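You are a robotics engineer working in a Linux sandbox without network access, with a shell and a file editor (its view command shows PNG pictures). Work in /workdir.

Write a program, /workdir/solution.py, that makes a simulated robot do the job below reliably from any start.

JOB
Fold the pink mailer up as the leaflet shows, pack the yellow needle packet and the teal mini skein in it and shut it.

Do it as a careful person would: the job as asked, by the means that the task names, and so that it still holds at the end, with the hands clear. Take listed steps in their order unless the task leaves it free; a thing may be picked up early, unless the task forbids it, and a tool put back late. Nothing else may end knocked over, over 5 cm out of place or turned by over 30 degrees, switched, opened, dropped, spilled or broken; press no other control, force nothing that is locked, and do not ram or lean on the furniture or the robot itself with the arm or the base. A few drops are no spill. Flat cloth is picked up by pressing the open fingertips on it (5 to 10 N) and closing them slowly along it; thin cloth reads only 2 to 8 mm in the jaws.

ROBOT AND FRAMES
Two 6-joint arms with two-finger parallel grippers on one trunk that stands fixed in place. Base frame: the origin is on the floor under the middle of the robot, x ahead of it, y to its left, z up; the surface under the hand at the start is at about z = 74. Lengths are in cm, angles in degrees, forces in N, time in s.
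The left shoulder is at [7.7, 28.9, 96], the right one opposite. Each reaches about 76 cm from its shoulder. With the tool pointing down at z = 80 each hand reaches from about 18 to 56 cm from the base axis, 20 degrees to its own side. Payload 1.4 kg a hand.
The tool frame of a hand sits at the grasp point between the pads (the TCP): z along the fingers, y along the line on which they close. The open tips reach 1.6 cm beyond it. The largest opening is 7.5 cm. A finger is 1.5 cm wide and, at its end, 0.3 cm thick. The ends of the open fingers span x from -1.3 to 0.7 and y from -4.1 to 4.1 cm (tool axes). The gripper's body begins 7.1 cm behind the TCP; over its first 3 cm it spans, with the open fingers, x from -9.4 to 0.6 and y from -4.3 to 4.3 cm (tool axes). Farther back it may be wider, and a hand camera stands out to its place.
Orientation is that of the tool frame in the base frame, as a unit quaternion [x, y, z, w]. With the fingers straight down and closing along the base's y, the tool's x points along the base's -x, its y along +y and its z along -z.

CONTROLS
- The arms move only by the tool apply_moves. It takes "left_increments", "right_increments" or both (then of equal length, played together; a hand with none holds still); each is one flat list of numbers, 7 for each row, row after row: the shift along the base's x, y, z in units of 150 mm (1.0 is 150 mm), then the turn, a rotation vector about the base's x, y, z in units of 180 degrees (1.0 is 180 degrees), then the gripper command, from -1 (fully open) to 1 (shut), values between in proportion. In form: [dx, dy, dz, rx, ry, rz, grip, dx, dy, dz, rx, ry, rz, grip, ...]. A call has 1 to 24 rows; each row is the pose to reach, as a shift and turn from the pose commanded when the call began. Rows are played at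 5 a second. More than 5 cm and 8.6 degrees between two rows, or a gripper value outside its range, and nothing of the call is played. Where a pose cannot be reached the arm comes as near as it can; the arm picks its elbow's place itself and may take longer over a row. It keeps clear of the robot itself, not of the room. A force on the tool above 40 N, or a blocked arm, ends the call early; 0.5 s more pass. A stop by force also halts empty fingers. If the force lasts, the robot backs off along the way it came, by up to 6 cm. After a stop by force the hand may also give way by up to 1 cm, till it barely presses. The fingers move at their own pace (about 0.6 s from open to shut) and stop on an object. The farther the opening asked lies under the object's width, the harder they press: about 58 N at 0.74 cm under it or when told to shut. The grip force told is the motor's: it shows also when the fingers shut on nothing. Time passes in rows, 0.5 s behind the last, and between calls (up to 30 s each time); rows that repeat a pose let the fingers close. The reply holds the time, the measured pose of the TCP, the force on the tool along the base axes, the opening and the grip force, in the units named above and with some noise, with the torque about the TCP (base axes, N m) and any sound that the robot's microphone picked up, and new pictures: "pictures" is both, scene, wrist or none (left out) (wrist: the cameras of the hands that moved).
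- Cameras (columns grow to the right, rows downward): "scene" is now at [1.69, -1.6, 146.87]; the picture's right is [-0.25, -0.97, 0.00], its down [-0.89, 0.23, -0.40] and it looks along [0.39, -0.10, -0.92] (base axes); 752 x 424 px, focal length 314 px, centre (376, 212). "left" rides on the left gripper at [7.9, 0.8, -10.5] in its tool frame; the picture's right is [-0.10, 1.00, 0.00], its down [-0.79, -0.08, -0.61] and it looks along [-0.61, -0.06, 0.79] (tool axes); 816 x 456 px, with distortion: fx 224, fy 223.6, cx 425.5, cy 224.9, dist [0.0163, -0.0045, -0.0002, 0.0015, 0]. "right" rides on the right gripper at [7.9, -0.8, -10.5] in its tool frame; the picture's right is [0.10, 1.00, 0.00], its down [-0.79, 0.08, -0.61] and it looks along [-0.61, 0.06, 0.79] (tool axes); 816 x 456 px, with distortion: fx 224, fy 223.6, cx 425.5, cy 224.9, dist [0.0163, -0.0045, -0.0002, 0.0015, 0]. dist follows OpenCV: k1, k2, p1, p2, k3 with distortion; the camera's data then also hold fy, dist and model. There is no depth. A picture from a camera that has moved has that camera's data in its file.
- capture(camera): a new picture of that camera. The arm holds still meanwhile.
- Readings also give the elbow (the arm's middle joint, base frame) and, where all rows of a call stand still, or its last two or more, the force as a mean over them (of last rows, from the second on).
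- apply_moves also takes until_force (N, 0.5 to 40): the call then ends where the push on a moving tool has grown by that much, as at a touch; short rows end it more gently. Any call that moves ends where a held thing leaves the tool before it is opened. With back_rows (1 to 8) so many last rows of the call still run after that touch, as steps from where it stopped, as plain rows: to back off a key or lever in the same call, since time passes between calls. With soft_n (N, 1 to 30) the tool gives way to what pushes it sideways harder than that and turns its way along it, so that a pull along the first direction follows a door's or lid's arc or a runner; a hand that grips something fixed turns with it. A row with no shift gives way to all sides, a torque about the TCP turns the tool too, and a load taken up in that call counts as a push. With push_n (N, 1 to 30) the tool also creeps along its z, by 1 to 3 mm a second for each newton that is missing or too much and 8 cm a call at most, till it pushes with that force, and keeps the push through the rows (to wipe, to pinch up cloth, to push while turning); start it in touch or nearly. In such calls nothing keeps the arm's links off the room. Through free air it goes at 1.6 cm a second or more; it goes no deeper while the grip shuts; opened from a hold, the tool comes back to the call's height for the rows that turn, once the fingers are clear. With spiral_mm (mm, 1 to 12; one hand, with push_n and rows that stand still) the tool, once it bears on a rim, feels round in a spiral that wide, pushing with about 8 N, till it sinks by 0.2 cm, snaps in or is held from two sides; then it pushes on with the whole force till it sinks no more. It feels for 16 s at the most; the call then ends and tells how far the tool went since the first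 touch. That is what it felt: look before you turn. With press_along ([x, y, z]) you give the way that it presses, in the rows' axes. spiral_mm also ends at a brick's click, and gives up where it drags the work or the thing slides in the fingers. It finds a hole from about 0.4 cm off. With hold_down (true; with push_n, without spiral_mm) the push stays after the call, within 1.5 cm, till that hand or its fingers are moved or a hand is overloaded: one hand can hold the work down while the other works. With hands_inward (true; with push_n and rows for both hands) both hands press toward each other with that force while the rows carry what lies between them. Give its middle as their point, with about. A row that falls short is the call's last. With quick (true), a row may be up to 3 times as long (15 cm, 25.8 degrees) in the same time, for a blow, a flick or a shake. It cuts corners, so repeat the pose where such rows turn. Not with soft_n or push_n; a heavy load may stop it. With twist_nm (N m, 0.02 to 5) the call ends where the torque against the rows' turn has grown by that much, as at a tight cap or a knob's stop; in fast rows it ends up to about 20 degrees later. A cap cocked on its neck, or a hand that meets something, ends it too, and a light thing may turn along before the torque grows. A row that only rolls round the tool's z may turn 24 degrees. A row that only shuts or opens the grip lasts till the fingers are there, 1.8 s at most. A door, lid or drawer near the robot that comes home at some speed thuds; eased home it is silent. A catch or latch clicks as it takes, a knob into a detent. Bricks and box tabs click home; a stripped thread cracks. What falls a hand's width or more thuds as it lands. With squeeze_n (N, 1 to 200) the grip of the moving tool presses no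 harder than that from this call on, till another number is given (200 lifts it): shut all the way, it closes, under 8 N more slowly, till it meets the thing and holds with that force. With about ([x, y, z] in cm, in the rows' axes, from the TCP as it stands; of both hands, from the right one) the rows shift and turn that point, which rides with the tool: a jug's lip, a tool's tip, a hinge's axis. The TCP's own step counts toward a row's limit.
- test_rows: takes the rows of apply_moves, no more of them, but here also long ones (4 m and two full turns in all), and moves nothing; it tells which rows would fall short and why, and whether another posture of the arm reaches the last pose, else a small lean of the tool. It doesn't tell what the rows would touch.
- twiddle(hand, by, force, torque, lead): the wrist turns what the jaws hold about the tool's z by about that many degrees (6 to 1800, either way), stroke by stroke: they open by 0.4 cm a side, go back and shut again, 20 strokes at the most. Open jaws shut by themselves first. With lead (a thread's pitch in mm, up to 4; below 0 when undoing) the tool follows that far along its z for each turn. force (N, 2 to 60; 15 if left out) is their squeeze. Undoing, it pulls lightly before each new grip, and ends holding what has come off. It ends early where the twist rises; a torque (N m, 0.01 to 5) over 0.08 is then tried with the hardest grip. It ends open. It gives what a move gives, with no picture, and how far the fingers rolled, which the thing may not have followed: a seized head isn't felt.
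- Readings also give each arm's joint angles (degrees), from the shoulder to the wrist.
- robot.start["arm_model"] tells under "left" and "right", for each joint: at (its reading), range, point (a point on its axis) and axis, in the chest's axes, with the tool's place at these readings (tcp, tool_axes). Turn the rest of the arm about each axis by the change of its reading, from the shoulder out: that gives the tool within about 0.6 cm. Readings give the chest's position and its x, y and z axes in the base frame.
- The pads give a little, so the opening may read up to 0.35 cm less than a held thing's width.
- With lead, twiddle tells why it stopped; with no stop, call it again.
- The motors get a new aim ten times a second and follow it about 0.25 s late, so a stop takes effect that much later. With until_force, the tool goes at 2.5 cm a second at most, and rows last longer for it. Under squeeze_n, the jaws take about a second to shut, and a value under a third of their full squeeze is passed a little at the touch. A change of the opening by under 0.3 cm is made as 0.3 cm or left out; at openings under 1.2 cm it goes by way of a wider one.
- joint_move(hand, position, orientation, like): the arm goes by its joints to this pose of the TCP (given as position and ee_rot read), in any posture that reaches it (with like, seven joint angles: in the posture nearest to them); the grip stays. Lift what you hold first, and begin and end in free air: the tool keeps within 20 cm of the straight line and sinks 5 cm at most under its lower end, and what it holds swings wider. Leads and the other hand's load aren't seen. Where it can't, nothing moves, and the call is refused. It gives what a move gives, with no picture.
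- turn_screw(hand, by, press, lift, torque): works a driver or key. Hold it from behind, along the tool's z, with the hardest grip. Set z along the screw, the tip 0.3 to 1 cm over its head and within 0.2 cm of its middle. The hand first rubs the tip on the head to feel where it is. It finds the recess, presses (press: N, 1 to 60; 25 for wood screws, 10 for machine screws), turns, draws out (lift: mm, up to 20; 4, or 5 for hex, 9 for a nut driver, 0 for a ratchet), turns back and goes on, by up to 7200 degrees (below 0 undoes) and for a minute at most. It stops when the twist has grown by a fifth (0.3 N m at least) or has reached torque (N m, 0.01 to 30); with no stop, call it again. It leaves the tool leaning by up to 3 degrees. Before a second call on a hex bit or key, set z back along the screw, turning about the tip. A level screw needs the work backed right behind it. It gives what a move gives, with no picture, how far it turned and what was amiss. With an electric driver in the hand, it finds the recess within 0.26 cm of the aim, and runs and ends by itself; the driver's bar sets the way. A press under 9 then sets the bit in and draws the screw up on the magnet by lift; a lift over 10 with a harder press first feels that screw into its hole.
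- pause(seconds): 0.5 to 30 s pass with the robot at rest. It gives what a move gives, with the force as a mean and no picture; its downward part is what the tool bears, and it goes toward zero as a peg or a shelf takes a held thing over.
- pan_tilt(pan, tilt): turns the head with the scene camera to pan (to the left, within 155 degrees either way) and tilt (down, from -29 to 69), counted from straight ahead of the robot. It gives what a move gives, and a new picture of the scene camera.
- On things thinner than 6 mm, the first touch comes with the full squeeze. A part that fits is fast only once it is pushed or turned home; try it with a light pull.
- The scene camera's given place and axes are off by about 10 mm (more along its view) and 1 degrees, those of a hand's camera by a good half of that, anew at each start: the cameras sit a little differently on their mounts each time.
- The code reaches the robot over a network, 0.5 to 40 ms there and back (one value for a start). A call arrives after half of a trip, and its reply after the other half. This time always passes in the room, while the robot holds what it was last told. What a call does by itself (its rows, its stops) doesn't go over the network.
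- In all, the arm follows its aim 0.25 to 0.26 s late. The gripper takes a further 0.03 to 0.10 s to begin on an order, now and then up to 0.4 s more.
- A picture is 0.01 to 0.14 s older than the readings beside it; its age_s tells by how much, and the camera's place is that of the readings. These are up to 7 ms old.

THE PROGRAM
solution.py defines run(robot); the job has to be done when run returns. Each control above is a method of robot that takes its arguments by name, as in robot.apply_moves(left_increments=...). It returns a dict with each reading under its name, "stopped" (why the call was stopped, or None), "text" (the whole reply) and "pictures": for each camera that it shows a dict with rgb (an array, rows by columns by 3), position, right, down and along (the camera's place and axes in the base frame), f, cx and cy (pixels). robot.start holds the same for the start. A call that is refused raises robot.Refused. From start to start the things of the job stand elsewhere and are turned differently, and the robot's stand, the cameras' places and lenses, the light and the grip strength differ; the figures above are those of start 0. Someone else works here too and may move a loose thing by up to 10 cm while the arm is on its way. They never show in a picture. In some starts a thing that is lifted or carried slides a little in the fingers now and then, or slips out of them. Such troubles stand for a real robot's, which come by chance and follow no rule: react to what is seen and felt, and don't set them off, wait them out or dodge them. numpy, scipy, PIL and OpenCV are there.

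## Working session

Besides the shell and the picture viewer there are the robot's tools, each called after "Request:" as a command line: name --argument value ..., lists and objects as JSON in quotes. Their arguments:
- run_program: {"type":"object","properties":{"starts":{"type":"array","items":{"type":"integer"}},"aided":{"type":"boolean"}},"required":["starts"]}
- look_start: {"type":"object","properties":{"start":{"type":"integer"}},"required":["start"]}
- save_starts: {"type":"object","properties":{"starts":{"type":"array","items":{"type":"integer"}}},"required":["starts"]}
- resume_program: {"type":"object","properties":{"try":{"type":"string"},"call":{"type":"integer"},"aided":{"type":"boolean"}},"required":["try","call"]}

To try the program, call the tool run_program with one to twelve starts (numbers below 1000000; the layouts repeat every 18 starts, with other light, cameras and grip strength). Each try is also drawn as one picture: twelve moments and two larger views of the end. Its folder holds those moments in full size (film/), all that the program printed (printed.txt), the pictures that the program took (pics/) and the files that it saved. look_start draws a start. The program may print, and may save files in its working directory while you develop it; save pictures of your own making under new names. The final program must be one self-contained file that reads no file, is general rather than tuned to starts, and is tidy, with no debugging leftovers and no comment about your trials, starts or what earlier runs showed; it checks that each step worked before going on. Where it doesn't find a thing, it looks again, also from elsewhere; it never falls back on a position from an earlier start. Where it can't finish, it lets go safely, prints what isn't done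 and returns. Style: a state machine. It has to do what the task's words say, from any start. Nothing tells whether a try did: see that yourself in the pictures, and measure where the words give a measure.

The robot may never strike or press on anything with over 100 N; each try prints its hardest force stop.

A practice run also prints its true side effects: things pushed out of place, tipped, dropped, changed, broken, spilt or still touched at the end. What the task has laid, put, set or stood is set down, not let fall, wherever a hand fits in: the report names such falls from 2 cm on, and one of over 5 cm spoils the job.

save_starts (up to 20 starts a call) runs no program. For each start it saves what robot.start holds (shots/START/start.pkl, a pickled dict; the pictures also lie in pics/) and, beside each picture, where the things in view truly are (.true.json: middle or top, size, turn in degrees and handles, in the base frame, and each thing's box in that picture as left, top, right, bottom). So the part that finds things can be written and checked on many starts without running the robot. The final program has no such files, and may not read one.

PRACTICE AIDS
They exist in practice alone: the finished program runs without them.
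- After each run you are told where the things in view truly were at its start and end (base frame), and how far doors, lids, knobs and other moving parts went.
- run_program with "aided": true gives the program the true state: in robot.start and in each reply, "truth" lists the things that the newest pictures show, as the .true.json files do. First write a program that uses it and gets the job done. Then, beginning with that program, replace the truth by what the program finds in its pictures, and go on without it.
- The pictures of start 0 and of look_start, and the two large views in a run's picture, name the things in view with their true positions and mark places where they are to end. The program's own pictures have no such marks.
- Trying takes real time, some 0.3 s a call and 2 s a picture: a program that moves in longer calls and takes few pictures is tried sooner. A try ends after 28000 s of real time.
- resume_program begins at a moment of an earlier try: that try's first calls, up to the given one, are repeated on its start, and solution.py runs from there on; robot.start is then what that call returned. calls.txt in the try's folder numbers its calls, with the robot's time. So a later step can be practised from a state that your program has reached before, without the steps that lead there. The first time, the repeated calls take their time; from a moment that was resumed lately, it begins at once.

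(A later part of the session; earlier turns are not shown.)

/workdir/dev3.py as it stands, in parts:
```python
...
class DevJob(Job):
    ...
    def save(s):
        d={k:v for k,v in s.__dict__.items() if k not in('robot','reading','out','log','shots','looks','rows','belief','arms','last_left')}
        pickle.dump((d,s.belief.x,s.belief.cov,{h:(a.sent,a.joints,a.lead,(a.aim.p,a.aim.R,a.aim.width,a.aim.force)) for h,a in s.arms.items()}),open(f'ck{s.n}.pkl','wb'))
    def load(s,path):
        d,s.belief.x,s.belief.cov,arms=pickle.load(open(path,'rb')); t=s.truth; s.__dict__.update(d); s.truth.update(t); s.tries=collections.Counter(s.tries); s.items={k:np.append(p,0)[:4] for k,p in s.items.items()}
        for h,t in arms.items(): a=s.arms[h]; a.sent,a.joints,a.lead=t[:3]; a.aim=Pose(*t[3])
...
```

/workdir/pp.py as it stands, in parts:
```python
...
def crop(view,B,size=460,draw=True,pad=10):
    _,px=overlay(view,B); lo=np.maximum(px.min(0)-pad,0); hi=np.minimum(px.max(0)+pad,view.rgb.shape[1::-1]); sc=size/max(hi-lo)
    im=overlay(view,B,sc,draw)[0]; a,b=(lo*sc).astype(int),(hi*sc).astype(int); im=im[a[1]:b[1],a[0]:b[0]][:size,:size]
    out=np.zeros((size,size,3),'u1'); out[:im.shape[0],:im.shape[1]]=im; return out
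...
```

```bash
cd /workdir && cat runs/149_start109/printed.txt | head -60; tail -70 runs/149_start109/calls.txt | cut -c1-170; cat solution.py | sed -n 1,140p
```

```text
Done: the mailer is folded, packed and shut.
430 941.1 s capture
431 941.1 s capture
432 944.1 s apply_moves
433 946.1 s pause
434 946.2 s capture
435 948.0 s apply_moves
436 951.1 s apply_moves
437 951.8 s apply_moves
438 953.9 s pause
439 953.9 s capture
440 959.3 s apply_moves
441 960.0 s apply_moves
442 961.8 s apply_moves
443 962.7 s apply_moves
444 964.8 s apply_moves
445 966.4 s apply_moves
446 967.1 s apply_moves
447 969.1 s pause
448 969.2 s capture
449 969.2 s capture
450 969.2 s capture
451 972.0 s apply_moves
452 974.0 s pause
453 974.0 s capture
454 975.8 s apply_moves
455 979.8 s apply_moves
456 980.5 s apply_moves
457 982.5 s pause
458 982.5 s capture
459 988.0 s apply_moves
460 988.9 s apply_moves
461 990.6 s apply_moves
462 991.6 s apply_moves
463 993.7 s apply_moves
464 994.5 s apply_moves
465 996.0 s apply_moves
466 998.0 s pause
467 998.0 s capture
468 998.1 s capture
469 998.1 s capture
470 1002.2 s apply_moves
471 1004.2 s pause
472 1004.2 s capture
473 1007.8 s apply_moves
474 1009.9 s pause
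475 1009.9 s capture
476 1009.9 s capture
477 1014.8 s apply_moves
478 1016.8 s pause
479 1016.8 s capture
480 1016.9 s capture
481 1021.8 s apply_moves
482 1023.3 s apply_moves
483 1025.3 s pause
484 1025.3 s capture
485 1025.4 s capture
486 1029.4 s apply_moves
487 1030.6 s apply_moves
488 1031.5 s apply_moves
489 1032.2 s apply_moves
490 1044.8 s pause
491 1046.3 s apply_moves
492 1047.0 s apply_moves
493 1050.0 s apply_moves
494 1050.7 s joint_move
495 1051.5 s joint_move
496 1053.5 s pause
497 1053.5 s capture
498 1053.5 s capture
499 1053.6 s capture
"""Folds the pink mailer, packs the needle packet and the mini skein in it, and shuts it.

A model of the blank is fitted to the pictures; this also calibrates hands and cameras. A state machine (Job) picks
each next step from how the panels stand and where the items lie.
"""
import collections
import copy
import functools
import itertools
import re

import cv2
import numpy as np
from scipy.spatial.transform import Rotation as Rot

# ---------------------------------------------------------------- geometry

TABLE = 74.0
SIGN = {'left': 1, 'right': -1}
OTHER = {'left': 'right', 'right': 'left'}
DOWN = np.diag([-1., 1., -1.])
JOINT_LOW = np.array([-148., -88., 2., -88., 2., -118.])
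JOINT_HIGH = np.array([173., 118., 175., 88., 178., 118.])


def turn(axis, degrees):
    """Rotation matrix about x (0), y (1) or z (2)."""
    c, s = np.cos(np.radians(degrees)), np.sin(np.radians(degrees))
    return np.array([[[1, 0, 0], [0, c, -s], [0, s, c]],
                     [[c, 0, s], [0, 1, 0], [-s, 0, c]],
                     [[c, -s, 0], [s, c, 0], [0, 0, 1]]][axis], float)


def spin(vector):
    """Rotation matrix of a rotation vector in degrees."""
    return cv2.Rodrigues(np.radians(np.asarray(vector, float)))[0]


def between(first, second):
    """Rotation vector, in degrees, that takes one orientation to another."""
    return np.degrees(Rot.from_matrix(second @ first.T).as_rotvec())


def unit(vector):
    vector = np.asarray(vector, float)
    return vector / (np.linalg.norm(vector, axis=-1, keepdims=True) + 1e-12)


def wrap(degrees):
    return (degrees + 180.) % 360. - 180.


def chain(side, q):
    """TCP position and orientation, and each joint's point and axis."""
    s = SIGN[side]
    links = [(2, 0, 0), (0, 0, 26.4), (24.5, 0, 6), (0, 0, -7.4), (0, 0, 0), (-4.4, 0, -16.63)]
    joints = [(2, -s, 0), (1, 1, 0), (1, 1, 90), (1, 1, 90), (0, s, 90), (2, s, 0)]
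    p, R, points, axes = np.array([6., 30. * s, 96.]), np.eye(3), [], []
    for angle, link, (axis, sense, zero) in zip(q, links, joints):
        points.append(p)
        axes.append(sense * R[:, axis])
        R = R @ turn(axis, sense * (angle - zero))
        p = p + R @ link
    return p, R @ DOWN, np.array(points), np.array(axes)


def forward(side, q):
    return chain(side, q)[:2]


def inverse(side, p, R):
    """Joint angles for a TCP pose, elbow up; None if it is too far away."""
    s = SIGN[side]
    wrist = p - 4.4 * R[:, 0] - 16.63 * R[:, 2] - [6, 30 * s, 96]
    azimuth = np.degrees(np.arctan2(wrist[1], wrist[0]))
    local = turn(2, -azimuth) @ R
    z = local[:, 2]
    sway = np.degrees(np.arcsin(np.clip(z[1], -1, 1)))
    pitch = np.arctan2(z[0], z[2]) % (2 * np.pi)
    out = np.hypot(wrist[0], wrist[1]) - 2 - 7.4 * np.sin(pitch)
    up = wrist[2] - 7.4 * np.cos(pitch)
    upper, fore = 26.4, np.hypot(24.5, 6)
    cosine = (out ** 2 + up ** 2 - upper ** 2 - fore ** 2) / (2 * upper * fore)
    if abs(cosine) > 1:
        return None
    bend = np.arccos(cosine)
    shoulder = np.degrees(np.arctan2(out, up) - np.arctan2(fore * np.sin(bend), upper + fore * cosine))
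    elbow = np.degrees(bend + np.arctan2(6, 24.5))
    rest = (turn(1, np.degrees(pitch) - 180) @ turn(0, sway)).T @ local @ DOWN
    roll = np.degrees(np.arctan2(rest[1, 0], rest[0, 0]))
    return np.array([-s * azimuth, shoulder, elbow, np.degrees(pitch) - shoulder - elbow, 90 + s * sway, s * roll])


def joint_margin(q):
    return -99. if q is None else float(np.min(np.r_[q - JOINT_LOW, JOINT_HIGH - q]))


# ---------------------------------------------------------------- the mailer
# Mailer frame: u to the right, v toward the lid, z up from the table, origin under the middle of the base.

CARD = 0.29


def mirrored(outline):
    return [(-u, v) for u, v in outline[::-1]]


def cut_blank():
    """Panels as name: (parent, point on the crease, direction away from the crease, outline)."""
    panels = {}
    for name, parent, crease, away, half in (
            ('base', None, 0, 1, [(9.33, -5.9), (9.33, 5.9)]),
            ('front', 'base', -5.9, -1, [(.45, -11.15), (.95, -11.6), (1.1, -12.16), (9, -12.16), (9, -5.9)]),
            ('back', 'base', 5.9, 1, [(9, 5.9), (9, 12.21)]),
            ('lid', 'back', 12.21, 1, [(8.2, 12.21), (8.2, 23.64)]),
            ('flap', 'lid', 23.64, 1, [(7.9, 23.64), (7.65, 27.8), (7.1, 28.85), (6.1, 29.3)])):
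        panels[name] = (parent, (0, crease), (0, away), half + mirrored(half))
    ear = [(9, 6.2), (14.15, 6.2), (14.55, 6.6), (14.55, 10.4), (12, 11.8), (9, 11.95)]
    wing = [(8.2, 12.4), (10, 13), (11.5, 14.05), (12.7, 15.5), (13.68, 17.35), (13.68, 20.9), (8.2, 23.05)]
    for side, s in (('right', 1), ('left', -1)):
        for name, parent, crease, outline in (
                ('front ear', 'front', 9, [(u, -v) for u, v in ear[::-1]]),
                ('back ear', 'back', 9, ear),
                ('outer', 'base', 9.33, [(9.33, -6), (15.63, -6), (15.63, 6), (9.33, 6)]),
                ('top', side + ' outer', 15.63, [(15.63, -5.6), (16.33, -5.6), (16.33, 5.6), (15.63, 5.6)]),
                ('inner', side + ' top', 16.33, [(16.33, -5.6), (22.4, -5.3), (22.4, 5.3), (16.33, 5.6)]),
                ('wing', 'lid', 8.2, wing)):
            panels[side + ' ' + name] = (parent, (s * crease, 0), (s, 0), outline if s > 0 else mirrored(outline))
    return panels


PANELS = cut_blank()
PANEL = {name: i for i, name in enumerate(PANELS)}
OUTLINES = [np.c_[outline, np.zeros(len(outline))] for _, _, _, outline in PANELS.values()]


def fold(angles):
    """Each panel's rotation and shift from the flat blank's coordinates to the mailer frame."""
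    turns, shifts = [np.eye(3)], [np.array([0, 0, CARD / 2])]
    for angle, (parent, crease, (x, y), _) in zip(np.radians(angles[1:]), list(PANELS.values())[1:]):
```

View /workdir/runs/149_start115/film.png

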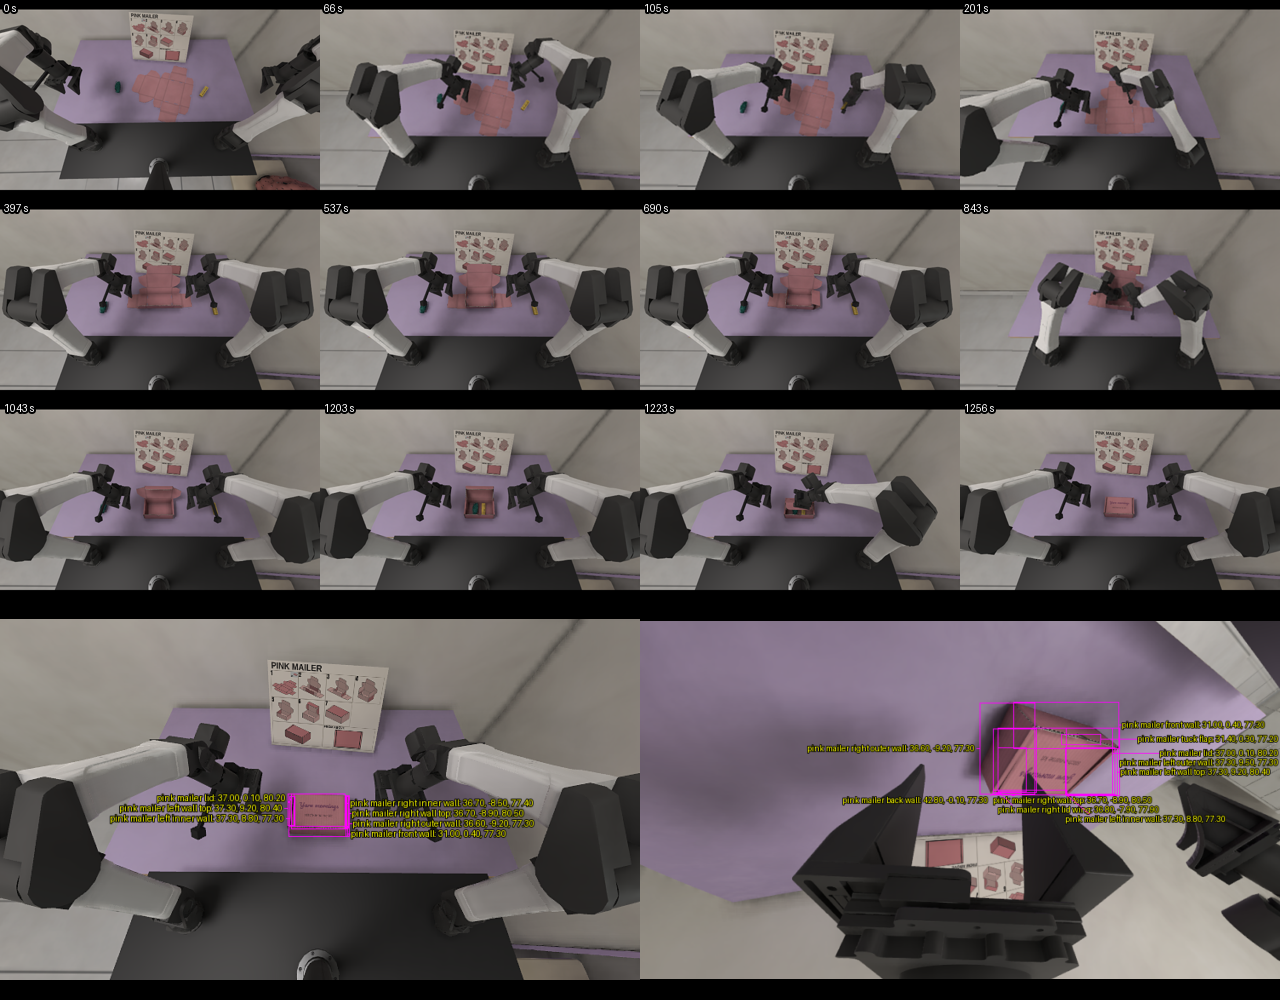

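```bash
cd /workdir && cat > mont149.py <<'EOF'
import glob, sys, json
import numpy as np
from PIL import Image, ImageDraw
run = sys.argv[1]
dirs = sorted(glob.glob(f'runs/{run}_start*'))
rows = []
for d in dirs:
    sc = sorted(glob.glob(d + '/pics/*_scene.png'), key=lambda p: int(p.split('/')[-1].split('_')[0]))
    tiles = []
    for p in sc[-6:]:
        im = Image.open(p).convert('RGB')
        m = json.load(open(p[:-4] + '.json'))
        c = np.array([37., 0, 78]) - np.array(m['position'])
        x = m['cx'] + m['f'] * c @ m['right'] / (c @ m['along']); y = m['cy'] + m['f'] * c @ m['down'] / (c @ m['along'])
        t = im.crop((int(x - 70), int(y - 55), int(x + 70), int(y + 45))).resize((252, 180), Image.LANCZOS)
        ImageDraw.Draw(t).text((2, 2), d.split('start')[1] + ' ' + p.split('/')[-1][:3], fill=(255, 255, 0))
        tiles.append(np.array(t))
    rows.append(np.hstack(tiles))
Image.fromarray(np.vstack(rows[:5])).save(f'mont{run}a.png')
if rows[5:]:
    Image.fromarray(np.vstack(rows[5:10])).save(f'mont{run}b.png')
EOF
python3 mont149.py 149
```

```text
(no output)
```

View /workdir/mont149a.png

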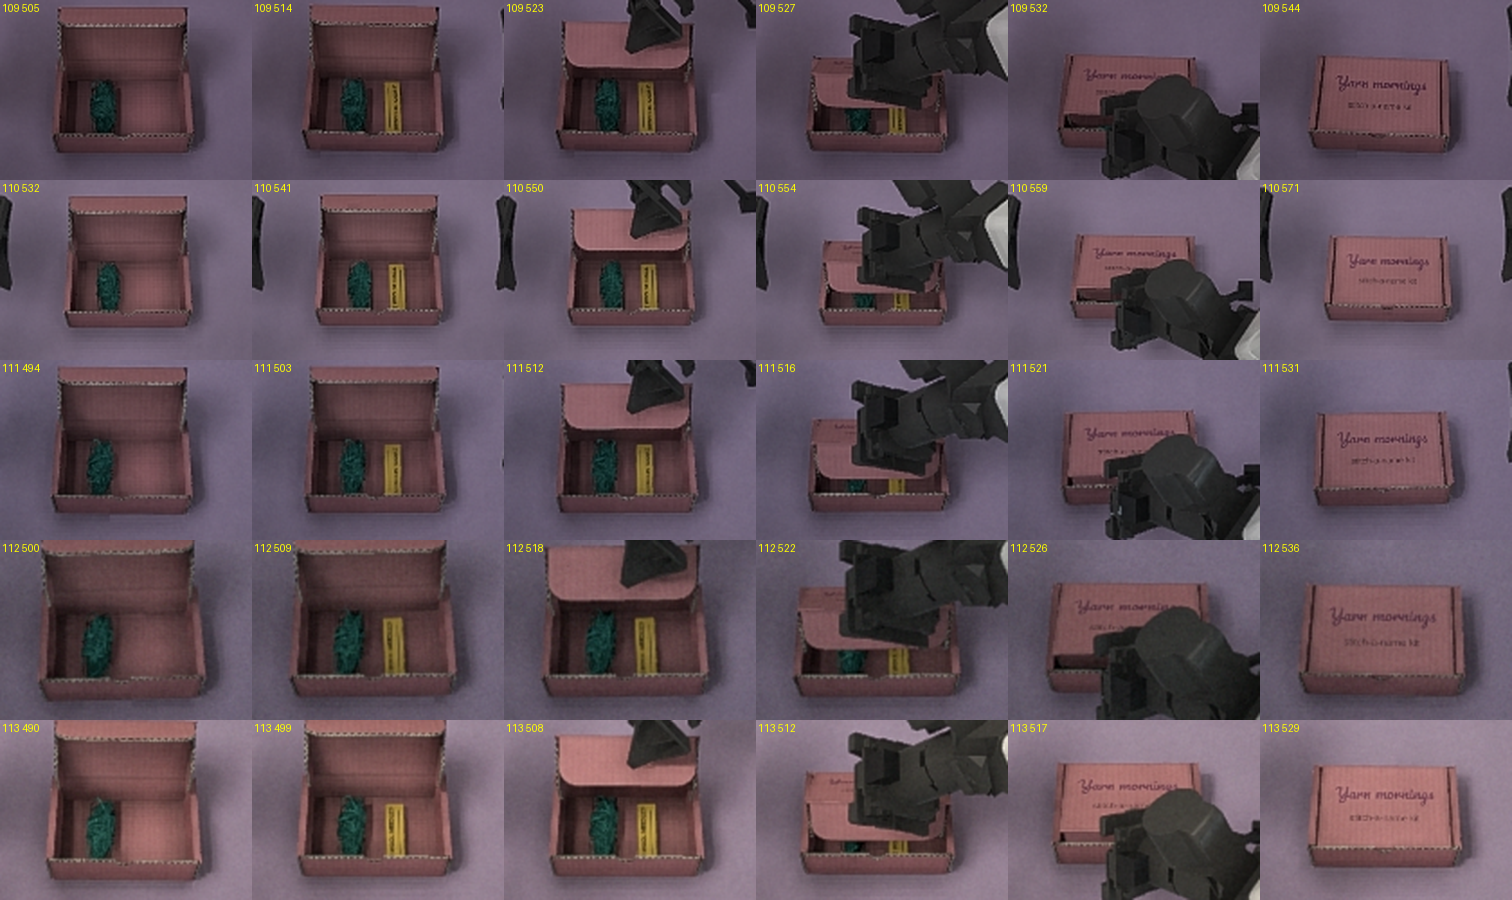

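View /workdir/mont149b.png

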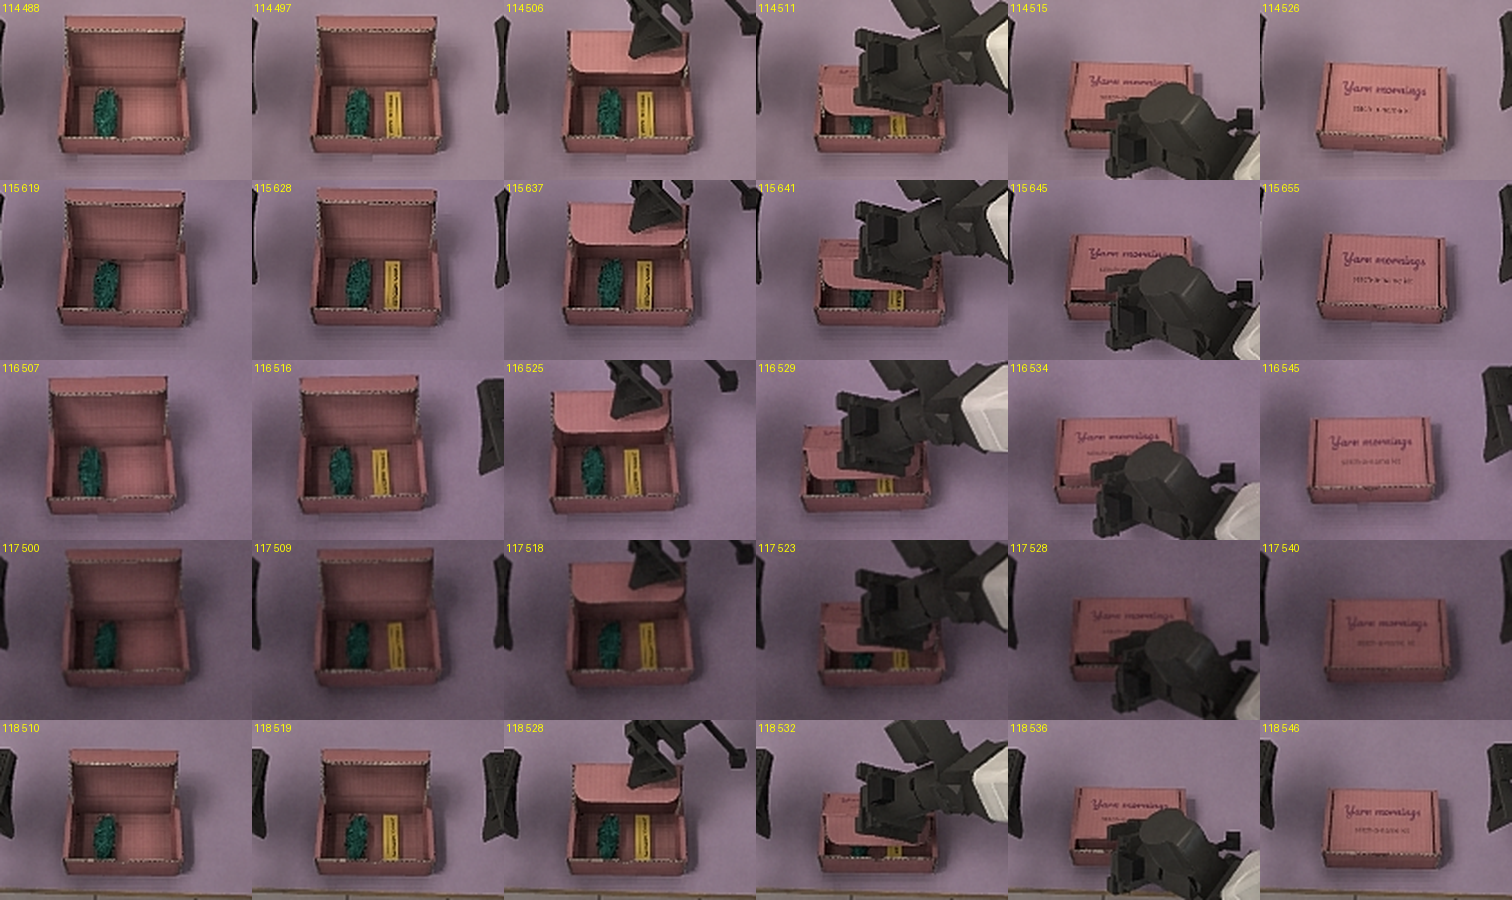

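```bash
cd /workdir && cat job.py
```

```text
from lib3 import *

# ---------------------------------------------------------------- the job
# Points and attitudes are written for the right hand; Rig.on mirrors them for the left.

SQUARE = -90.
WALLS_X, TRAY_X = 44., 36.5
HINGE = np.array([0, 5.9, 6.455])
PALM = np.array([.4, 0, -7.])
MOST_TRIES = {'align': 9, 'park': 9, 'lift_edge': 7}


def cos_sin(degrees):
    return np.cos(np.radians(degrees)), np.sin(np.radians(degrees))


def item_pose(place, tilt, height, width):
    """The hand's pose at an item that lies at this place; tilt is its orientation relative to the item."""
    R = turn(2, place[2]) @ tilt
    height += max(0, width / 2 * abs(R[2, 1]) - .3)
    return Pose([place[0], place[1], TABLE + height] - R @ TIP, R, width)


def differ(first, second, distance, angle):
    """Whether two places of an item differ by more than this."""
    return np.hypot(*(first - second)[:2]) > distance or abs(wrap(2 * (first[2] - second[2]))) > 2 * angle


def side_wall_point(angles, distance):
    """u, v, z of a point on the inner side wall, this far from its crease, and the wall's direction there."""
    point, direction = np.array([9.33, 0, CARD / 2]), 0
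    for angle, length in zip(angles, (6.3, .7, distance)):
        direction += angle
        point = point + length * np.insert(cos_sin(direction), 1, 0)
    return point, direction


def plan_mask(polygons, margin):
    """What these polygons cover from above, with a margin in cm, on the grid PLAN_X, PLAN_Y."""
    mask = np.zeros(PLAN_X.shape, np.uint8)
    for polygon in polygons:
        cv2.fillPoly(mask, [np.round(2 * (polygon[:, 1::-1] - [PLAN_Y[0, 0], PLAN_X[0, 0]])).astype(np.int32)], 1)
    return cv2.dilate(mask, cv2.getStructuringElement(cv2.MORPH_ELLIPSE, (int(4 * margin) + 1,) * 2)) > 0


class Job(Rig):
    """State machine. Each state does one step; then the robot looks, and what it sees decides the next state."""

    def __init__(self, robot):
        super().__init__(robot)
        self.items, self.astray, self.locked, self.tries = {}, set(), set(), collections.Counter()
        self.outcomes, self.exits, self.clicks, self.flap_aim = [{}], {}, 0, 0.
        self.table, self.flat_x, self.near_edge = None, None, None
        self.calibrated, self.lost, self.tucked = False, False, False

    def call(self, control, **arguments):
        reply = super().call(control, **arguments)
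        self.clicks += reply['text'].count('click')
        return reply

    # ------------------------------------------------------------ state machine

    def run(self):
        state = self.next_state()
        while state and self.tries[state] < MOST_TRIES.get(state[0], 5):
            self.tries[state] += 1
            self.step(state)
            state = self.next_state()
        if state:
            undone = ['folding the mailer'] * (len(self.locked) < 2 or state[0].startswith('bend'))
            undone += [f'packing the {name}' for name in ITEMS if not self.is_packed(name)] + ['shutting the lid']
            print('Gave up at the step', *state, '- not done:', ', '.join(undone))
        else:
            print('Done: the mailer is folded, packed and shut.')

    def step(self, state):
        self.outcomes = [{}]
        if not self.attempt(getattr(self, state[0]), *state[1:]):
            self.back_off()
        self.withdraw()
        if self.calibrated:
            self.attempt(self.review)

    @staticmethod
    def attempt(action, *arguments, **named):
        """Does something that may go wrong; tells whether it ran through."""
        try:
            action(*arguments, **named)
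        except (Trouble, ValueError, cv2.error) as trouble:
            print(action.__name__, *arguments, 'was cut short:', trouble)
            return False
        return True

    def next_state(self):
        angle = self.belief.angle
        if self.table is None:
            return 'explore',
        if not self.calibrated:
            return 'calibrate',
        if self.lost:
            return 'find_mailer',
        if self.tucked:
            return None if angle('lid') > 83 else ('press_lid',)
        for name in ITEMS:
            if name not in self.items:
                return 'search', name
            if not self.is_packed(name) and self.is_in_tray(name, self.items[name]):
                return 'lay_again', name
            if not self.is_packed(name) and self.is_in_the_way(name):
                return 'park', name
        if angle('back') < 20:
            return ('lift_back',) if self.stands_at(self.flat_x, 1.3, 3) else ('align',)
        if all(angle(panel) < 45 for panel in PANELS if 'ear' in panel):
            if angle('back') < 62 or angle('front') < 30 and not self.stands_at(WALLS_X, 3, 8):
                return 'set_back',
            if angle('front') < 62:
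                return 'raise_front',
        if len(self.locked) < 2:
            if not self.stands_at(WALLS_X + 1, 4, 9):
                return 'shift', WALLS_X
            sides = [side for side in ('right', 'left') if side not in self.locked]
            for side in sides:
                if min(angle(side + ' back ear'), angle(side + ' front ear')) < 60 and angle(side + ' outer') < 35:
                    return 'fold_ears', side
            if not self.tries['square_up',]:
                return 'square_up',
            flat = sum(angle(f'{sides[0]} {panel}') for panel in ('outer', 'top', 'inner')) < 7
            return 'lift_edge' if flat else 'roll_side', sides[0]
        if angle('lid') > 8:
            return 'reopen',
        if angle('flap') < 52:
            return 'bend_flap',
        for side in ('right', 'left'):
            if angle(side + ' wing') < 87:
                return 'bend_wing', side
        if not self.stands_at(TRAY_X, 2, 6):
            return 'shift', TRAY_X
        for name in ITEMS:
            if not self.is_packed(name):
                return 'pack', name
        return 'shut',

    def stands_at(self, x, within, within_yaw):
        pose = self.belief.x[Belief.POSE]
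        return abs(pose[0] - x) < within and abs(pose[1]) < 1.5 * within and abs(wrap(pose[5] - SQUARE)) < within_yaw

    def foresee(self, *outcomes):
        """Notes how the step may leave the panels; it may also leave them as they are."""
        self.outcomes = [*outcomes, {panel: self.belief.angle(panel) for panel in outcomes[0]}]

    # ------------------------------------------------------------ looking

    def lookout(self, side):
        """A pose beside the mailer from which the hand's camera sees all of it."""
        x, y = self.belief.frame()[0][:2]
        R = turn(2, SQUARE) @ attitude(10, 20, 10)
        R = R if side == 'right' else R * np.outer([1, -1, 1], [1, -1, 1])
        tip = [np.clip(x, 34, 47) - 5, np.clip(y, -10, 10) + 19 * SIGN[side], TABLE + 14]
        return Pose(tip - R @ TIP, R, 7.5)

    def move_aside(self, attempt=1):
        """Takes both arms out of the scene camera's way, to another place at each attempt."""
        x, y = ((36, 24), (28, 40), (20, 48))[attempt % 3]
        self.move(squeeze=200, **{side: Pose([x, y * s, 102], DOWN, 7.5) for side, s in SIGN.items()})

    def back_off(self):
        """Eases off, loosens the grip and draws back each hand that has no way out of its own."""
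        for side, arm in self.arms.items():
            if side not in self.exits:
                now = self.pose(side).moved(width=min(7.5, self.reading[side + '_grip_width'] + 1.5))
                self.attempt(self.move, step=1.5, squeeze=200, **{side: [now, now.moved([0, 0, 3] - 5 * now.R[:, 2])]})

    def withdraw(self):
        """Takes the working hand away from the mailer, then the one that holds it."""
        for side in sorted(SIGN, key=lambda side: side in self.exits):
            for path in self.exits.pop(side, []) + [self.lookout(side)]:
                self.attempt(self.move, step=1.5 if isinstance(path, list) else 3, squeeze=200, **{side: path})
        for side in SIGN:
            self.attempt(self.get_in_step, side)

    def review(self):
        """Finds out where the mailer and the items are and how the panels stand."""
        belief = self.belief
        views = [self.view(camera) for camera in ('scene', 'left', 'right')]
        belief.unsettle(1.5)
        belief.choose(views, self.outcomes)
        if belief.misfit(views[0]) > .12:
            belief.locate(views[0])
            belief.choose(views, self.outcomes)
        self.lost = belief.misfit(views[0]) > .25
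        if self.tries['shut',]:
            self.tucked = belief.flap_is_tucked(views)
        else:
            for name in ITEMS:
                self.look_for(name, views)

    def look_for(self, name, views):
        """Notes where the item is, if that fits the views better than what was known. It may lean in the tray."""
        sights = [self.belief.sight(view) for view in views]
        to_beat = max(item_support(name, self.items[name], sights) + 6, 0) if name in self.items else 0
        for pitch in (0, 50) if name in self.astray else (0,):
            place = find_item(name, sights, pitch)
            if place is not None and (not pitch or place[3] > 15 and self.is_in_tray(name, place)):
                support = item_support(name, place, sights)
                if support > to_beat:
                    self.items[name], to_beat = place, support + 3

    def glance(self, camera):
        """Looks again just before a touch."""
        belief, view = self.belief, self.view(camera)
        start, before = None, belief.frame()[0]
        belief.loosen(.2, .5)
        if belief.misfit(view) > .06:
            self.wait(1.5)
            view = self.view(camera)
        if belief.misfit(view) > .06:
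            belief.loosen(1, 2)
            start = belief.aim_cameras([view])
        x, cov, _ = belief.fit([view], (8, 5, 3, 3), start)
        if belief.misfit(view, x) > .12 or np.linalg.norm(belief.frame(x)[0] - before) > 2:
            raise Trouble('the mailer is no longer where it was')
        belief.x, belief.cov = x, cov

    def find_mailer(self):
        """Looks all over the table for a mailer that is not where it was thought to be."""
        self.move_aside(self.tries['find_mailer',])
        self.belief.locate(self.view('scene'))

    def explore(self):
        """Finds the blank, and how much of the table is free."""
        self.move_aside()
        pan, tilt = ((0, 60), (0, 50), (20, 60), (-20, 60), (0, 68))[self.tries['explore',] - 1]
        self.call('pan_tilt', pan=pan, tilt=tilt)
        view = self.view('scene')
        self.belief = Belief()
        self.belief.locate(view)
        self.belief.fit_silhouette([view], {})
        self.belief.update([view], (12, 8, 5, 3, 3))
        if self.belief.misfit(view) > .12:
            raise Trouble('the blank is not in view')
        seen = view.plan(np.any(list(view.colours.values()), 0), *self.belief.camera(view)) > .5
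        seen = cv2.morphologyEx(seen.astype('u1'), cv2.MORPH_CLOSE, np.ones((5, 5), 'u1'))
        seen = cv2.morphologyEx(seen, cv2.MORPH_OPEN, np.ones((9, 9), 'u1'))
        outline = max(cv2.findContours(seen, cv2.RETR_EXTERNAL, cv2.CHAIN_APPROX_SIMPLE)[0], key=cv2.contourArea)
        self.table = cv2.fillPoly(np.zeros_like(seen), [cv2.convexHull(outline)], 1) > 0
        ahead, strip = PLAN_X[:, 0], abs(PLAN_Y[0]) < 13
        self.near_edge = ahead[self.table[:, strip].all(1).argmax()]
        far = np.append(ahead[(ahead > 56) & (seen[:, strip].mean(1) < .85)], 90)[0]
        self.flat_x = float(np.clip(max(min(far - 32, 32.5), self.near_edge + 5), 30.5, 34))

    def calibrate(self):
        """Looks at the flat blank from many sides to learn how far hands and cameras are from their readings."""
        x, y = self.belief.frame()[0][:2]
        middle = np.array([np.clip(x, 37, 42), np.clip(y, -6, 6), TABLE])
        for side, s in SIGN.items():
            views = []
            for u, v, z, yaw, inward, ahead in ((10, -3, 13, 20, 0, 0), (9, 1, 8, 80, 15, 0), (6, 3, 7, 40, 35, 10),
                                                (6, 0, 8, -10, 30, 0), (9, 0, 7, 0, -10, 20), (12, 3, 18, 90, 40, -5)):
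                R = turn(2, SQUARE) @ attitude(yaw, inward, ahead) * np.outer([1, -s, 1], [1, -s, 1])
                self.move(**{side: Pose(middle + [v, s * u, z] - R @ TIP, R, 7.5)})
                views.append(self.view(side))
            self.move(**{side: self.lookout(side)})
            if not self.belief.calibrate(views):
                self.belief, self.table = Belief(), None
                raise Trouble(f'the views of the {side} hand do not fit together')
        self.calibrated = True

    # ------------------------------------------------------------ the items

    def in_mailer_frame(self, name, place):
        """The item's middle, and the direction of its length toward the front."""
        (origin, frame), (middle, R) = self.belief.frame(), item_frame(name, place)
        length = R[:, 0] @ frame
        return (middle - origin) @ frame, length * (-1 if length[1] > 0 else 1)

    def is_in_tray(self, name, place):
        return len(self.locked) == 2 and np.all(abs(self.in_mailer_frame(name, place)[0][:2]) < (9, 6))

    def is_packed(self, name):
        """Whether the item was laid in the tray, or lies flat in it where the hand cannot take it again."""
        if self.tries['shut',] or name not in self.items:
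            return self.tries['shut',] > 0
        across, _, up = self.in_mailer_frame(name, self.items[name])[1]
        settled = abs(up) < .25 and (abs(across) > .65 or self.tries['lay_again', name] >= 2)
        return self.is_in_tray(name, self.items[name]) and (name not in self.astray or settled)

    def work_area(self):
        """Where the mailer and the hands will pass, on the grid PLAN_X, PLAN_Y."""
        if len(self.locked) == 2:
            return (abs(PLAN_Y) < 15) & (abs(PLAN_X - TRAY_X) < 12)
        area = (abs(PLAN_Y) < 28) | (abs(PLAN_Y) < 35) & (PLAN_X > 42)
        if self.belief.angle('back') < 20:
            now, trial = self.belief.x[Belief.POSE], self.belief.x.copy()
            for part in np.linspace(0, 1, 13):
                trial[Belief.POSE] = now + part * ([self.flat_x, 0, *now[2:5], SQUARE] - now)
                area |= plan_mask(self.belief.polygons(trial), 1.5)
        return area

    def is_in_the_way(self, name):
        if self.choose_grasp(name) is None:
            return True
        return np.any(self.work_area() & plan_mask(item_faces(name, self.items[name]), 0))

    def reaches(self, side, pose):
        """Whether the arm gets to this pose with room to spare and clear of the robot's stand."""
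        q = self.joints_for(side, pose)
        return joint_margin(q) > 4 and q[2] > 28 and clears_stand(side, q, 1.6 * (pose.p[0] < 29))

    def meets_mailer(self, pose):
        """Whether a hand in this pose is too near to a raised panel."""
        origin, frame = self.belief.frame()
        rim = rim_points(np.zeros(3), self.belief.x[Belief.ANGLES])[1]
< truncated lines 313-701 >
...0, 6))})

    def square_up(self):
        """Pulls back and front wall upright by two ears, so that the side walls will roll over the ears."""
        self.foresee({'back': 84, 'front': 84})
        grips = {side: (end, np.clip(self.belief.angle(wall), 71, 84), self.belief.angle(f'{side} {wall} ear'))
                 for side, end, wall in (('left', 1, 'back'), ('right', -1, 'front'))}

        def at(side, width, upright, out=0, force=0):
            end, wall, ear = grips[side]
            tilt, ear = turn(0, 0 if upright else end * (wall - 90)), 90 if upright else ear
            R, (c, s) = tilt @ turn(2, end * (90 - ear)) @ attitude(0, 0, 42 if end > 0 else 20), cos_sin(ear)
            point = [0, end * 5.9, .15] + tilt @ [9 + 3.4 * c, -end * 3.4 * s, 3.2] - out * R[:, 2]
            return self.on(side, point, R, width, (0, 0, -force))

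        self.move(**{side: at(side, 3.5, False, 7) for side in SIGN})
        self.move(step=1.2, **{side: at(side, 3.5, False) for side in SIGN})
        self.move(squeeze=200, **{side: at(side, 0, False) for side in SIGN})
        self.move(step=.5, **{side: at(side, 0, True, force=5) for side in SIGN})
        self.wait(5)
        self.move(**{side: [at(side, 3, True), at(side, 3, True, 7)] for side in SIGN})

    def lift_edge(self, side):
        """Bends the edge of the side panels up, so that a fingertip gets under it."""
        self.foresee({side + ' inner': 13})
        self.pinch_up(side, (16.33, -2), (1, 0), 6.07, attitude(0, 0, 28), 1, 36, behind=.5)

    def roll_side(self, side):
        """Raises the side panels, rolls them over the ears and presses the tabs into their slots."""
        self.foresee(*(dict(zip((side + ' outer', side + ' top', side + ' inner'), angles))
                       for angles in ((90, 88, 92), (50, 38, 65), (25, 10, 20), (0, 0, 12))))
        if self.locked:
            self.hold_tray(OTHER[side], WALLS_X)
        else:
            self.hold_base(OTHER[side], 3, .5)
        if self.belief.angle(side + ' outer') < 35:
            self.scoop_side(side)
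        else:
            self.push_side_upright(side)
        self.move(step=.5, **{side: self.on_inner_wall(side, (90, 95, 30), 2.8, 18, 32, 5.6, 5, 1.5)})
        self.wait(6)
        self.move(step=.6, **{side: [self.on_inner_wall(side, (90, 95, 48), 3.3, 6, 36, 4.4, 3, 1, .6),
                                     self.on_inner_wall(side, (90, 92, 58), 3.8, 0, 38, 3.7, 2, 0, 1.2)]})
        self.press_tabs(side)

    def on_inner_wall(self, side, angles, distance, inward, ahead, width, force, pull=0., v=-.5):
        """The pose in which the inner fingertip pushes the inner side wall round, this far from its crease."""
        point, direction = side_wall_point(angles, distance)
        c, s = cos_sin(direction)
        return self.on(side, point + [.35 * s, v, -.35 * c], turn(1, inward) @ attitude(0, 0, ahead), width,
                       (pull * c - force * s, 0, pull * s + force * c), fingertip(1, width))

    def scoop_side(self, side):
        """Slides a fingertip under the side panels, swings them up and bends them over the ears."""
        def scoop(outer, bend, gap=0., force=0., depth=.9):
            point, direction = side_wall_point((outer, bend / 2, bend / 2), 6.07)
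            c, s = cos_sin(max(direction, 51))
            point += [gap - depth * c + .45 * s, -.5, -depth * s - .45 * c]
            point[2] = max(point[2], floor)
            return self.on(side, point, attitude(0, 52), 0, (-force * s, 0, force * c))

        floor, roll = .8, functools.partial(self.on_inner_wall, side)
        self.move(**{side: scoop(0, 12, 1.2).moved((0, 0, 4), 0)})
        self.glance(side)
        floor = self.feel_table(side, scoop(0, 12, 1.2))
        self.move(step=.5, **{side: [scoop(0, 8, 1), scoop(0, 10, 0, 1), scoop(5, 22, 0, 1.5), scoop(15, 26, 0, 1.5)]})
        self.move(step=.8, **{side: [
            scoop(25, 28, 0, 1.5, 1.1), roll((40, 14, 14), 4.6, 50, 10, 0, 1.5), roll((55, 8, 20), 3.8, 48, 20, 3.5, 2),
            roll((70, 8, 20), 2.9, 46, 25, 7.5, 2.5, -1), roll((88, 8, 20), 2, 45, 28, 7.5, 3, -1)]})
        self.move(step=.5, **{side: [
            roll((90, 25, 22), 2.1, 42, 30, 7.5, 5, 1), roll((90, 50, 22), 2.3, 36, 30, 7.5, 5.5, 1.5),
            roll((90, 75, 24), 2.5, 28, 30, 6.6, 5.5, 1.5)]})

    def push_side_upright(self, side):
        """Pushes a side wall that has sprung back upright with the outer finger, and closes the other on its top."""
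        def at(outer, force=0, out=0):
            (c, s), R = cos_sin(outer), turn(1, 45) @ attitude(0, 0, 28)
            point = np.array([9.33 + 4.9 * c + .3 * s, -.5, .15 + 4.9 * s - .3 * c]) - out * R[:, 2]
            return self.on(side, point, R, 7.5, (-force * s, 0, force * c), fingertip(-1, 7.5))

        start = self.belief.angle(side + ' outer') - 15
        self.move(**{side: at(start, out=6)})
        self.glance(side)
        self.move(step=1, **{side: [at(start)] + [at(outer, 2) for outer in np.linspace(start, 90, 5)[1:]]})
        self.move(step=.5, **{side: self.on_inner_wall(side, (90, 75, 24), 2.5, 28, 30, 3.8, 5.5, 1.5)})

    def press_tabs(self, side):
        """Swings the inner wall home with the jaws and presses on its top with the palm, till both tabs click."""
        def palm(width, height=0.):
            pose = self.on(side, (min(9.65 - width / 2, 9), -3.3, 7.3 + height), attitude(0, 0, 48), tip=PALM)
            return pose.moved(width=width, force=push)

        def bear(width, wanted, squeeze):
            for _ in range(3):
                missing = [0, 0, -wanted] + np.array(self.reading[side + '_force'])
                push[:] += np.clip(.8 * missing, [-3, -3, -12], [3, 3, 6])
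                self.move(step=.3, squeeze=squeeze, **{side: palm(width)})
                if self.reading[side + '_force'][2] > wanted - 3:
                    break

        push = np.zeros(3)
        self.move(step=1, squeeze=200, **{side: palm(3.7, .6)})
        self.move(step=.19, **{side: palm(0, .3)})
        self.wait(2)
        if self.reading[side + '_grip_width'] < .55:
            raise Trouble('the side wall is not between the jaws')
        self.move(step=.3, squeeze=7, **{side: palm(0)})
        bear(0, 27, 7)
        for width, squeeze in ((1.25, 200), (0, 200), (0, 7)) * 5 + ((1.5, 200),):
            self.wait(3)
            if self.tabs_are_home(side):
                break
            bear(width, 33, squeeze)
        if self.tabs_are_home(side):
            bear(1.25, 28, 200)
            self.wait(8)
        push[:] = 0
        self.move(step=1, squeeze=200, **{side: [palm(1.5), palm(2.6, 1)]})
        self.move(**{side: palm(2.6, 7)})
        self.tabs_are_home(side)

    def tabs_are_home(self, side):
        """Whether two more clicks were heard; if so, notes that this side is locked and square."""
        if side not in self.locked and self.clicks >= 2:
            self.locked.add(side)
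            self.outcomes, self.clicks = [{}], 0
            self.belief.expect('front', 89.5, .02)
            self.belief.expect('back', 88, 1)
            for panel in ('outer', 'top', 'inner', 'back ear', 'front ear'):
                self.belief.expect(f'{side} {panel}', 90, .02)
        return side in self.locked

    # ------------------------------------------------------------ the lid

    def lid_lean(self):
        return self.belief.angle('back') + self.belief.angle('lid') - 90

    def bend_flap(self):
        """Takes the tuck flap by its corner and creases it, leaning the lid back to make room for the hand."""
        self.foresee({'flap': 62, 'lid': -10}, {'flap': 25, 'lid': -5})

        def at(lid, flap, width=0., out=0):
            tilt = turn(0, lid + flap)
            R = tilt @ attitude(90, 55, 0)
            return self.on('right', HINGE + turn(0, lid) @ [0, 0, 11.43] + tilt @ [5, 0, 1.6] - out * R[:, 2], R, width)

        self.hold_tray('left', TRAY_X)
        lid, flap = self.lid_lean(), self.belief.angle('flap')
        self.move(right=[self.on('right', (19, 2, 20), attitude(60, 35, 0), 3.5), at(lid, flap, 3.5, 6)])
        self.glance('right')
        self.move(step=1.5, right=at(lid, flap, 3.5))
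        self.move(squeeze=200, right=at(lid, flap))
        self.move(step=1.5, right=[at(lid + part * (-35 - lid), flap + part * (115 - flap))
                                   for part in np.linspace(.1, 1, 10)])
        self.wait(3)
        self.move(step=1.5, right=[at(-15, 90), at(-5, 75), at(0, 62)])
        self.move(right=[at(0, 60, 3), at(0, 60, 3, 8), self.on('right', (19, 0, 20), attitude(60, 35, 0))])

    def bend_wing(self, side):
        """Pushes a wing round from behind, following the lid as it gives way, and pinches it nearly flat on the lid."""
        self.foresee({side + ' wing': 94, 'lid': -10}, {side + ' wing': 55, 'lid': -10})

        def at(angle, force=0, out=0):
            give = np.interp(angle, (0, 25, 65, 95), (0, .9, 1, .55)) * most if force else 0
            tilt, (c, s) = turn(0, np.interp(angle, (95, 140), (self.lid_lean() - 1 + give, -18))), cos_sin(angle)
            point, R = np.array([8.2 + 4 * c + .3 * s, .3 * c - 4 * s, 4.4]), tilt @ attitude(90, 72, 0)
            width = np.interp(angle, (30, 75, 110, 140, 157), (1.3, 7, 6.8, 4, 1.8))
            push = force * np.array([-s, -max(c, 0), 0]) * (angle < 130)
            return self.on(side, HINGE + tilt @ point - out * R[:, 2], R, width, push, fingertip(1, width))

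        most = np.interp(self.belief.angle(side + ' wing'), (3, 12, 45), (14, 6, 1))
        self.hold_tray(OTHER[side], TRAY_X)
        self.move(**{side: [self.on(side, (21, 6, 14), attitude(90, 55, 0), 3), at(-28, out=5)]})
        self.glance(side)
        self.move(step=1.5, **{side: at(-28)})
        self.move(step=.8, squeeze=200, **{side: [at(angle, 3) for angle in (*range(0, 151, 10), 157)]})
        self.wait(5 + 8 * self.tries['bend_wing', side])
        self.move(step=1.5, **{side: [at(angle) for angle in (140, 120, 100, 80)]})
        self.move(**{side: at(80, out=8)})

    def shut(self):
        """Pinches flap and lid with two fingertips, swings the flap in behind the front wall, presses the lid home."""
        self.foresee({'lid': 91, 'flap': 88}, {'lid': 45, 'flap': 72}, {'lid': 15, 'flap': 70})

        def fork(lid, flap, width=None, force=3, height=0.):
            pitch = np.interp(lid, (-10, 5, 20, 40, 69), (-5, -14, -4, 13, 42))
            normal, crease = turn(0, lid)[:, 1], HINGE + turn(0, lid) @ [0, 0, 11.43]
            point = crease + turn(0, lid + flap) @ [0, CARD / 2, 4.3]
            width = width or ((crease - point) @ normal + CARD / 2) / (turn(0, pitch)[:, 1] @ normal)
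            R = attitude(90, np.interp(lid, (0, 40), (52, 38)), pitch)
            point += [0, np.interp(lid, (15, 40), (self.flap_aim, 0)), height]
            return self.on('right', point, R, width, (0, 0, -force), TIP + [0, width / 2, 0])

        lid, flap = self.lid_lean(), self.belief.angle('flap')
        self.move(right=[self.on('right', (14, 2, 24), attitude(70, 45, 0), 7), fork(lid, flap, 7, 0, 2.5)])
        self.glance('right')
        legs = [[(lid, flap, 7, 0), (lid + 7, flap + 7, 7, 1), (lid + 10, 80, 7, 2), (lid + 9, 98, 7)]]
        legs += [[(angle, min(98 + angle / 2, 120)) for angle in np.linspace(start, end, 4)]
                 for start, end in ((lid + 11, 40), (47, 69), (69, 73))]
        for leg in legs:
            self.move(step=.6, right=[fork(*stage) for stage in leg])
            if not self.lid_follows(*leg[-1][:2]):
                break
            if self.belief.angle('lid') > 62:
                return self.push_lid_home([self.on_lid(74, 26, 4.6, 4), self.on_lid(78, 12, 5, 5),
                                           self.on_lid(80, 6, 7.5, 5)])
        origin, frame = self.belief.frame()
        _, v, height = (self.pose('right').p - origin) @ frame
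        self.move(step=1, right=[self.on('right', (0, max(v - 3, -1.3), z), attitude(90, 40, pitch), 7.5)
                                 for z, pitch in ((10, 25), (14, 5), (22, 0)) if z > height])
        raise Trouble('flap and lid do not follow the fingers')

    def lid_follows(self, lid, flap):
        """Whether lid and flap have come to these angles; if not, corrects the aim at the flap for the next attempt."""
        belief, views = self.belief, [self.view('left'), self.view('scene')]
        belief.choose(views, [{'lid': lid, 'flap': flap}, {'lid': lid / 2 + 10, 'flap': 68}])
        if belief.angle('lid') > 62:
            return belief.flap_is_tucked(views)
        if min(map(belief.misfit, views)) > .12:
            return False
        ran_ahead, missed = self.lid_lean() > lid + 10, belief.angle('flap') < 85
        self.flap_aim += -.45 if ran_ahead else .45 * missed
        return not (ran_ahead or missed)

    def reopen(self):
        """Takes the flap of a lid that hangs half shut between the jaws, and bends the lid back."""
        self.foresee({'lid': 0, 'flap': 55}, {'lid': 25, 'flap': 50})
        start, flap = self.lid_lean(), self.belief.angle('flap')

        def at(lid, width=None, out=0):
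            R = turn(0, min(lid + flap, 50)) @ attitude(90, 50, 0)
            point = HINGE + turn(0, lid) @ [0, 0, 11.43] + turn(0, lid + flap) @ [4, 0, 2.6] - out * R[:, 2]
            return self.on('right', point, R, width or 5.4 * cos_sin(max(lid + flap - 50, 0))[1])

        self.hold_side_wall('left')
        self.move(right=[self.on('right', (19, 0, 20), attitude(60, 35, 0), 7.5), at(start, 7.5, 7)])
        self.glance('right')
        self.move(step=1.5, right=at(start, 7.5))
        self.move(step=.8, squeeze=200, right=[at(lid) for lid in np.linspace(start, -50, 12)])
        self.wait(15)
        self.move(step=1.5, right=[at(lid) for lid in (-35, -20, -8)])
        self.move(right=[at(-8, 5), at(-8, 5, 8), self.on('right', (19, 0, 20), attitude(60, 35, 0))])

    def press_lid(self):
        """Presses down a lid whose flap is already behind the front wall."""
        self.foresee({'lid': 91, 'flap': 88})
        above = self.on_lid(self.lid_lean(), 5, 7.5, 0)
        self.move(right=[self.on('right', (14, 0, 18), attitude(70, 30, 0), 7.5), above.moved((0, 0, 3))])
        self.glance('right')
        self.push_lid_home([above])

    def on_lid(self, lid, ahead, width, force):
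        """The pose in which the rear fingertip presses on the lid at this angle."""
        return self.on('right', HINGE + turn(0, lid) @ [0, CARD / 2, 7], attitude(90, 38, ahead), width,
                       (0, 0, -force), TIP - [0, width / 2, 0])

    def push_lid_home(self, lead_in):
        self.move(step=.6, right=lead_in + [self.on_lid(88, 5, 7.5, 5)])
        self.bear_down('right', self.on_lid(90, 5, 7.5, 0), 8 + 3 * self.tries['press_lid',])
        self.wait(12)
        self.move(step=1, right=self.on_lid(90, 5, 7.5, 0).moved((0, 0, 5)))


def run(robot):
    Job(robot).run()
```

```bash
cd /workdir; grep -v "capture\|pause" runs/149_start115/calls.txt | grep -i -B6 -A6 "stop" | head -70
```

```text
(no output)
```

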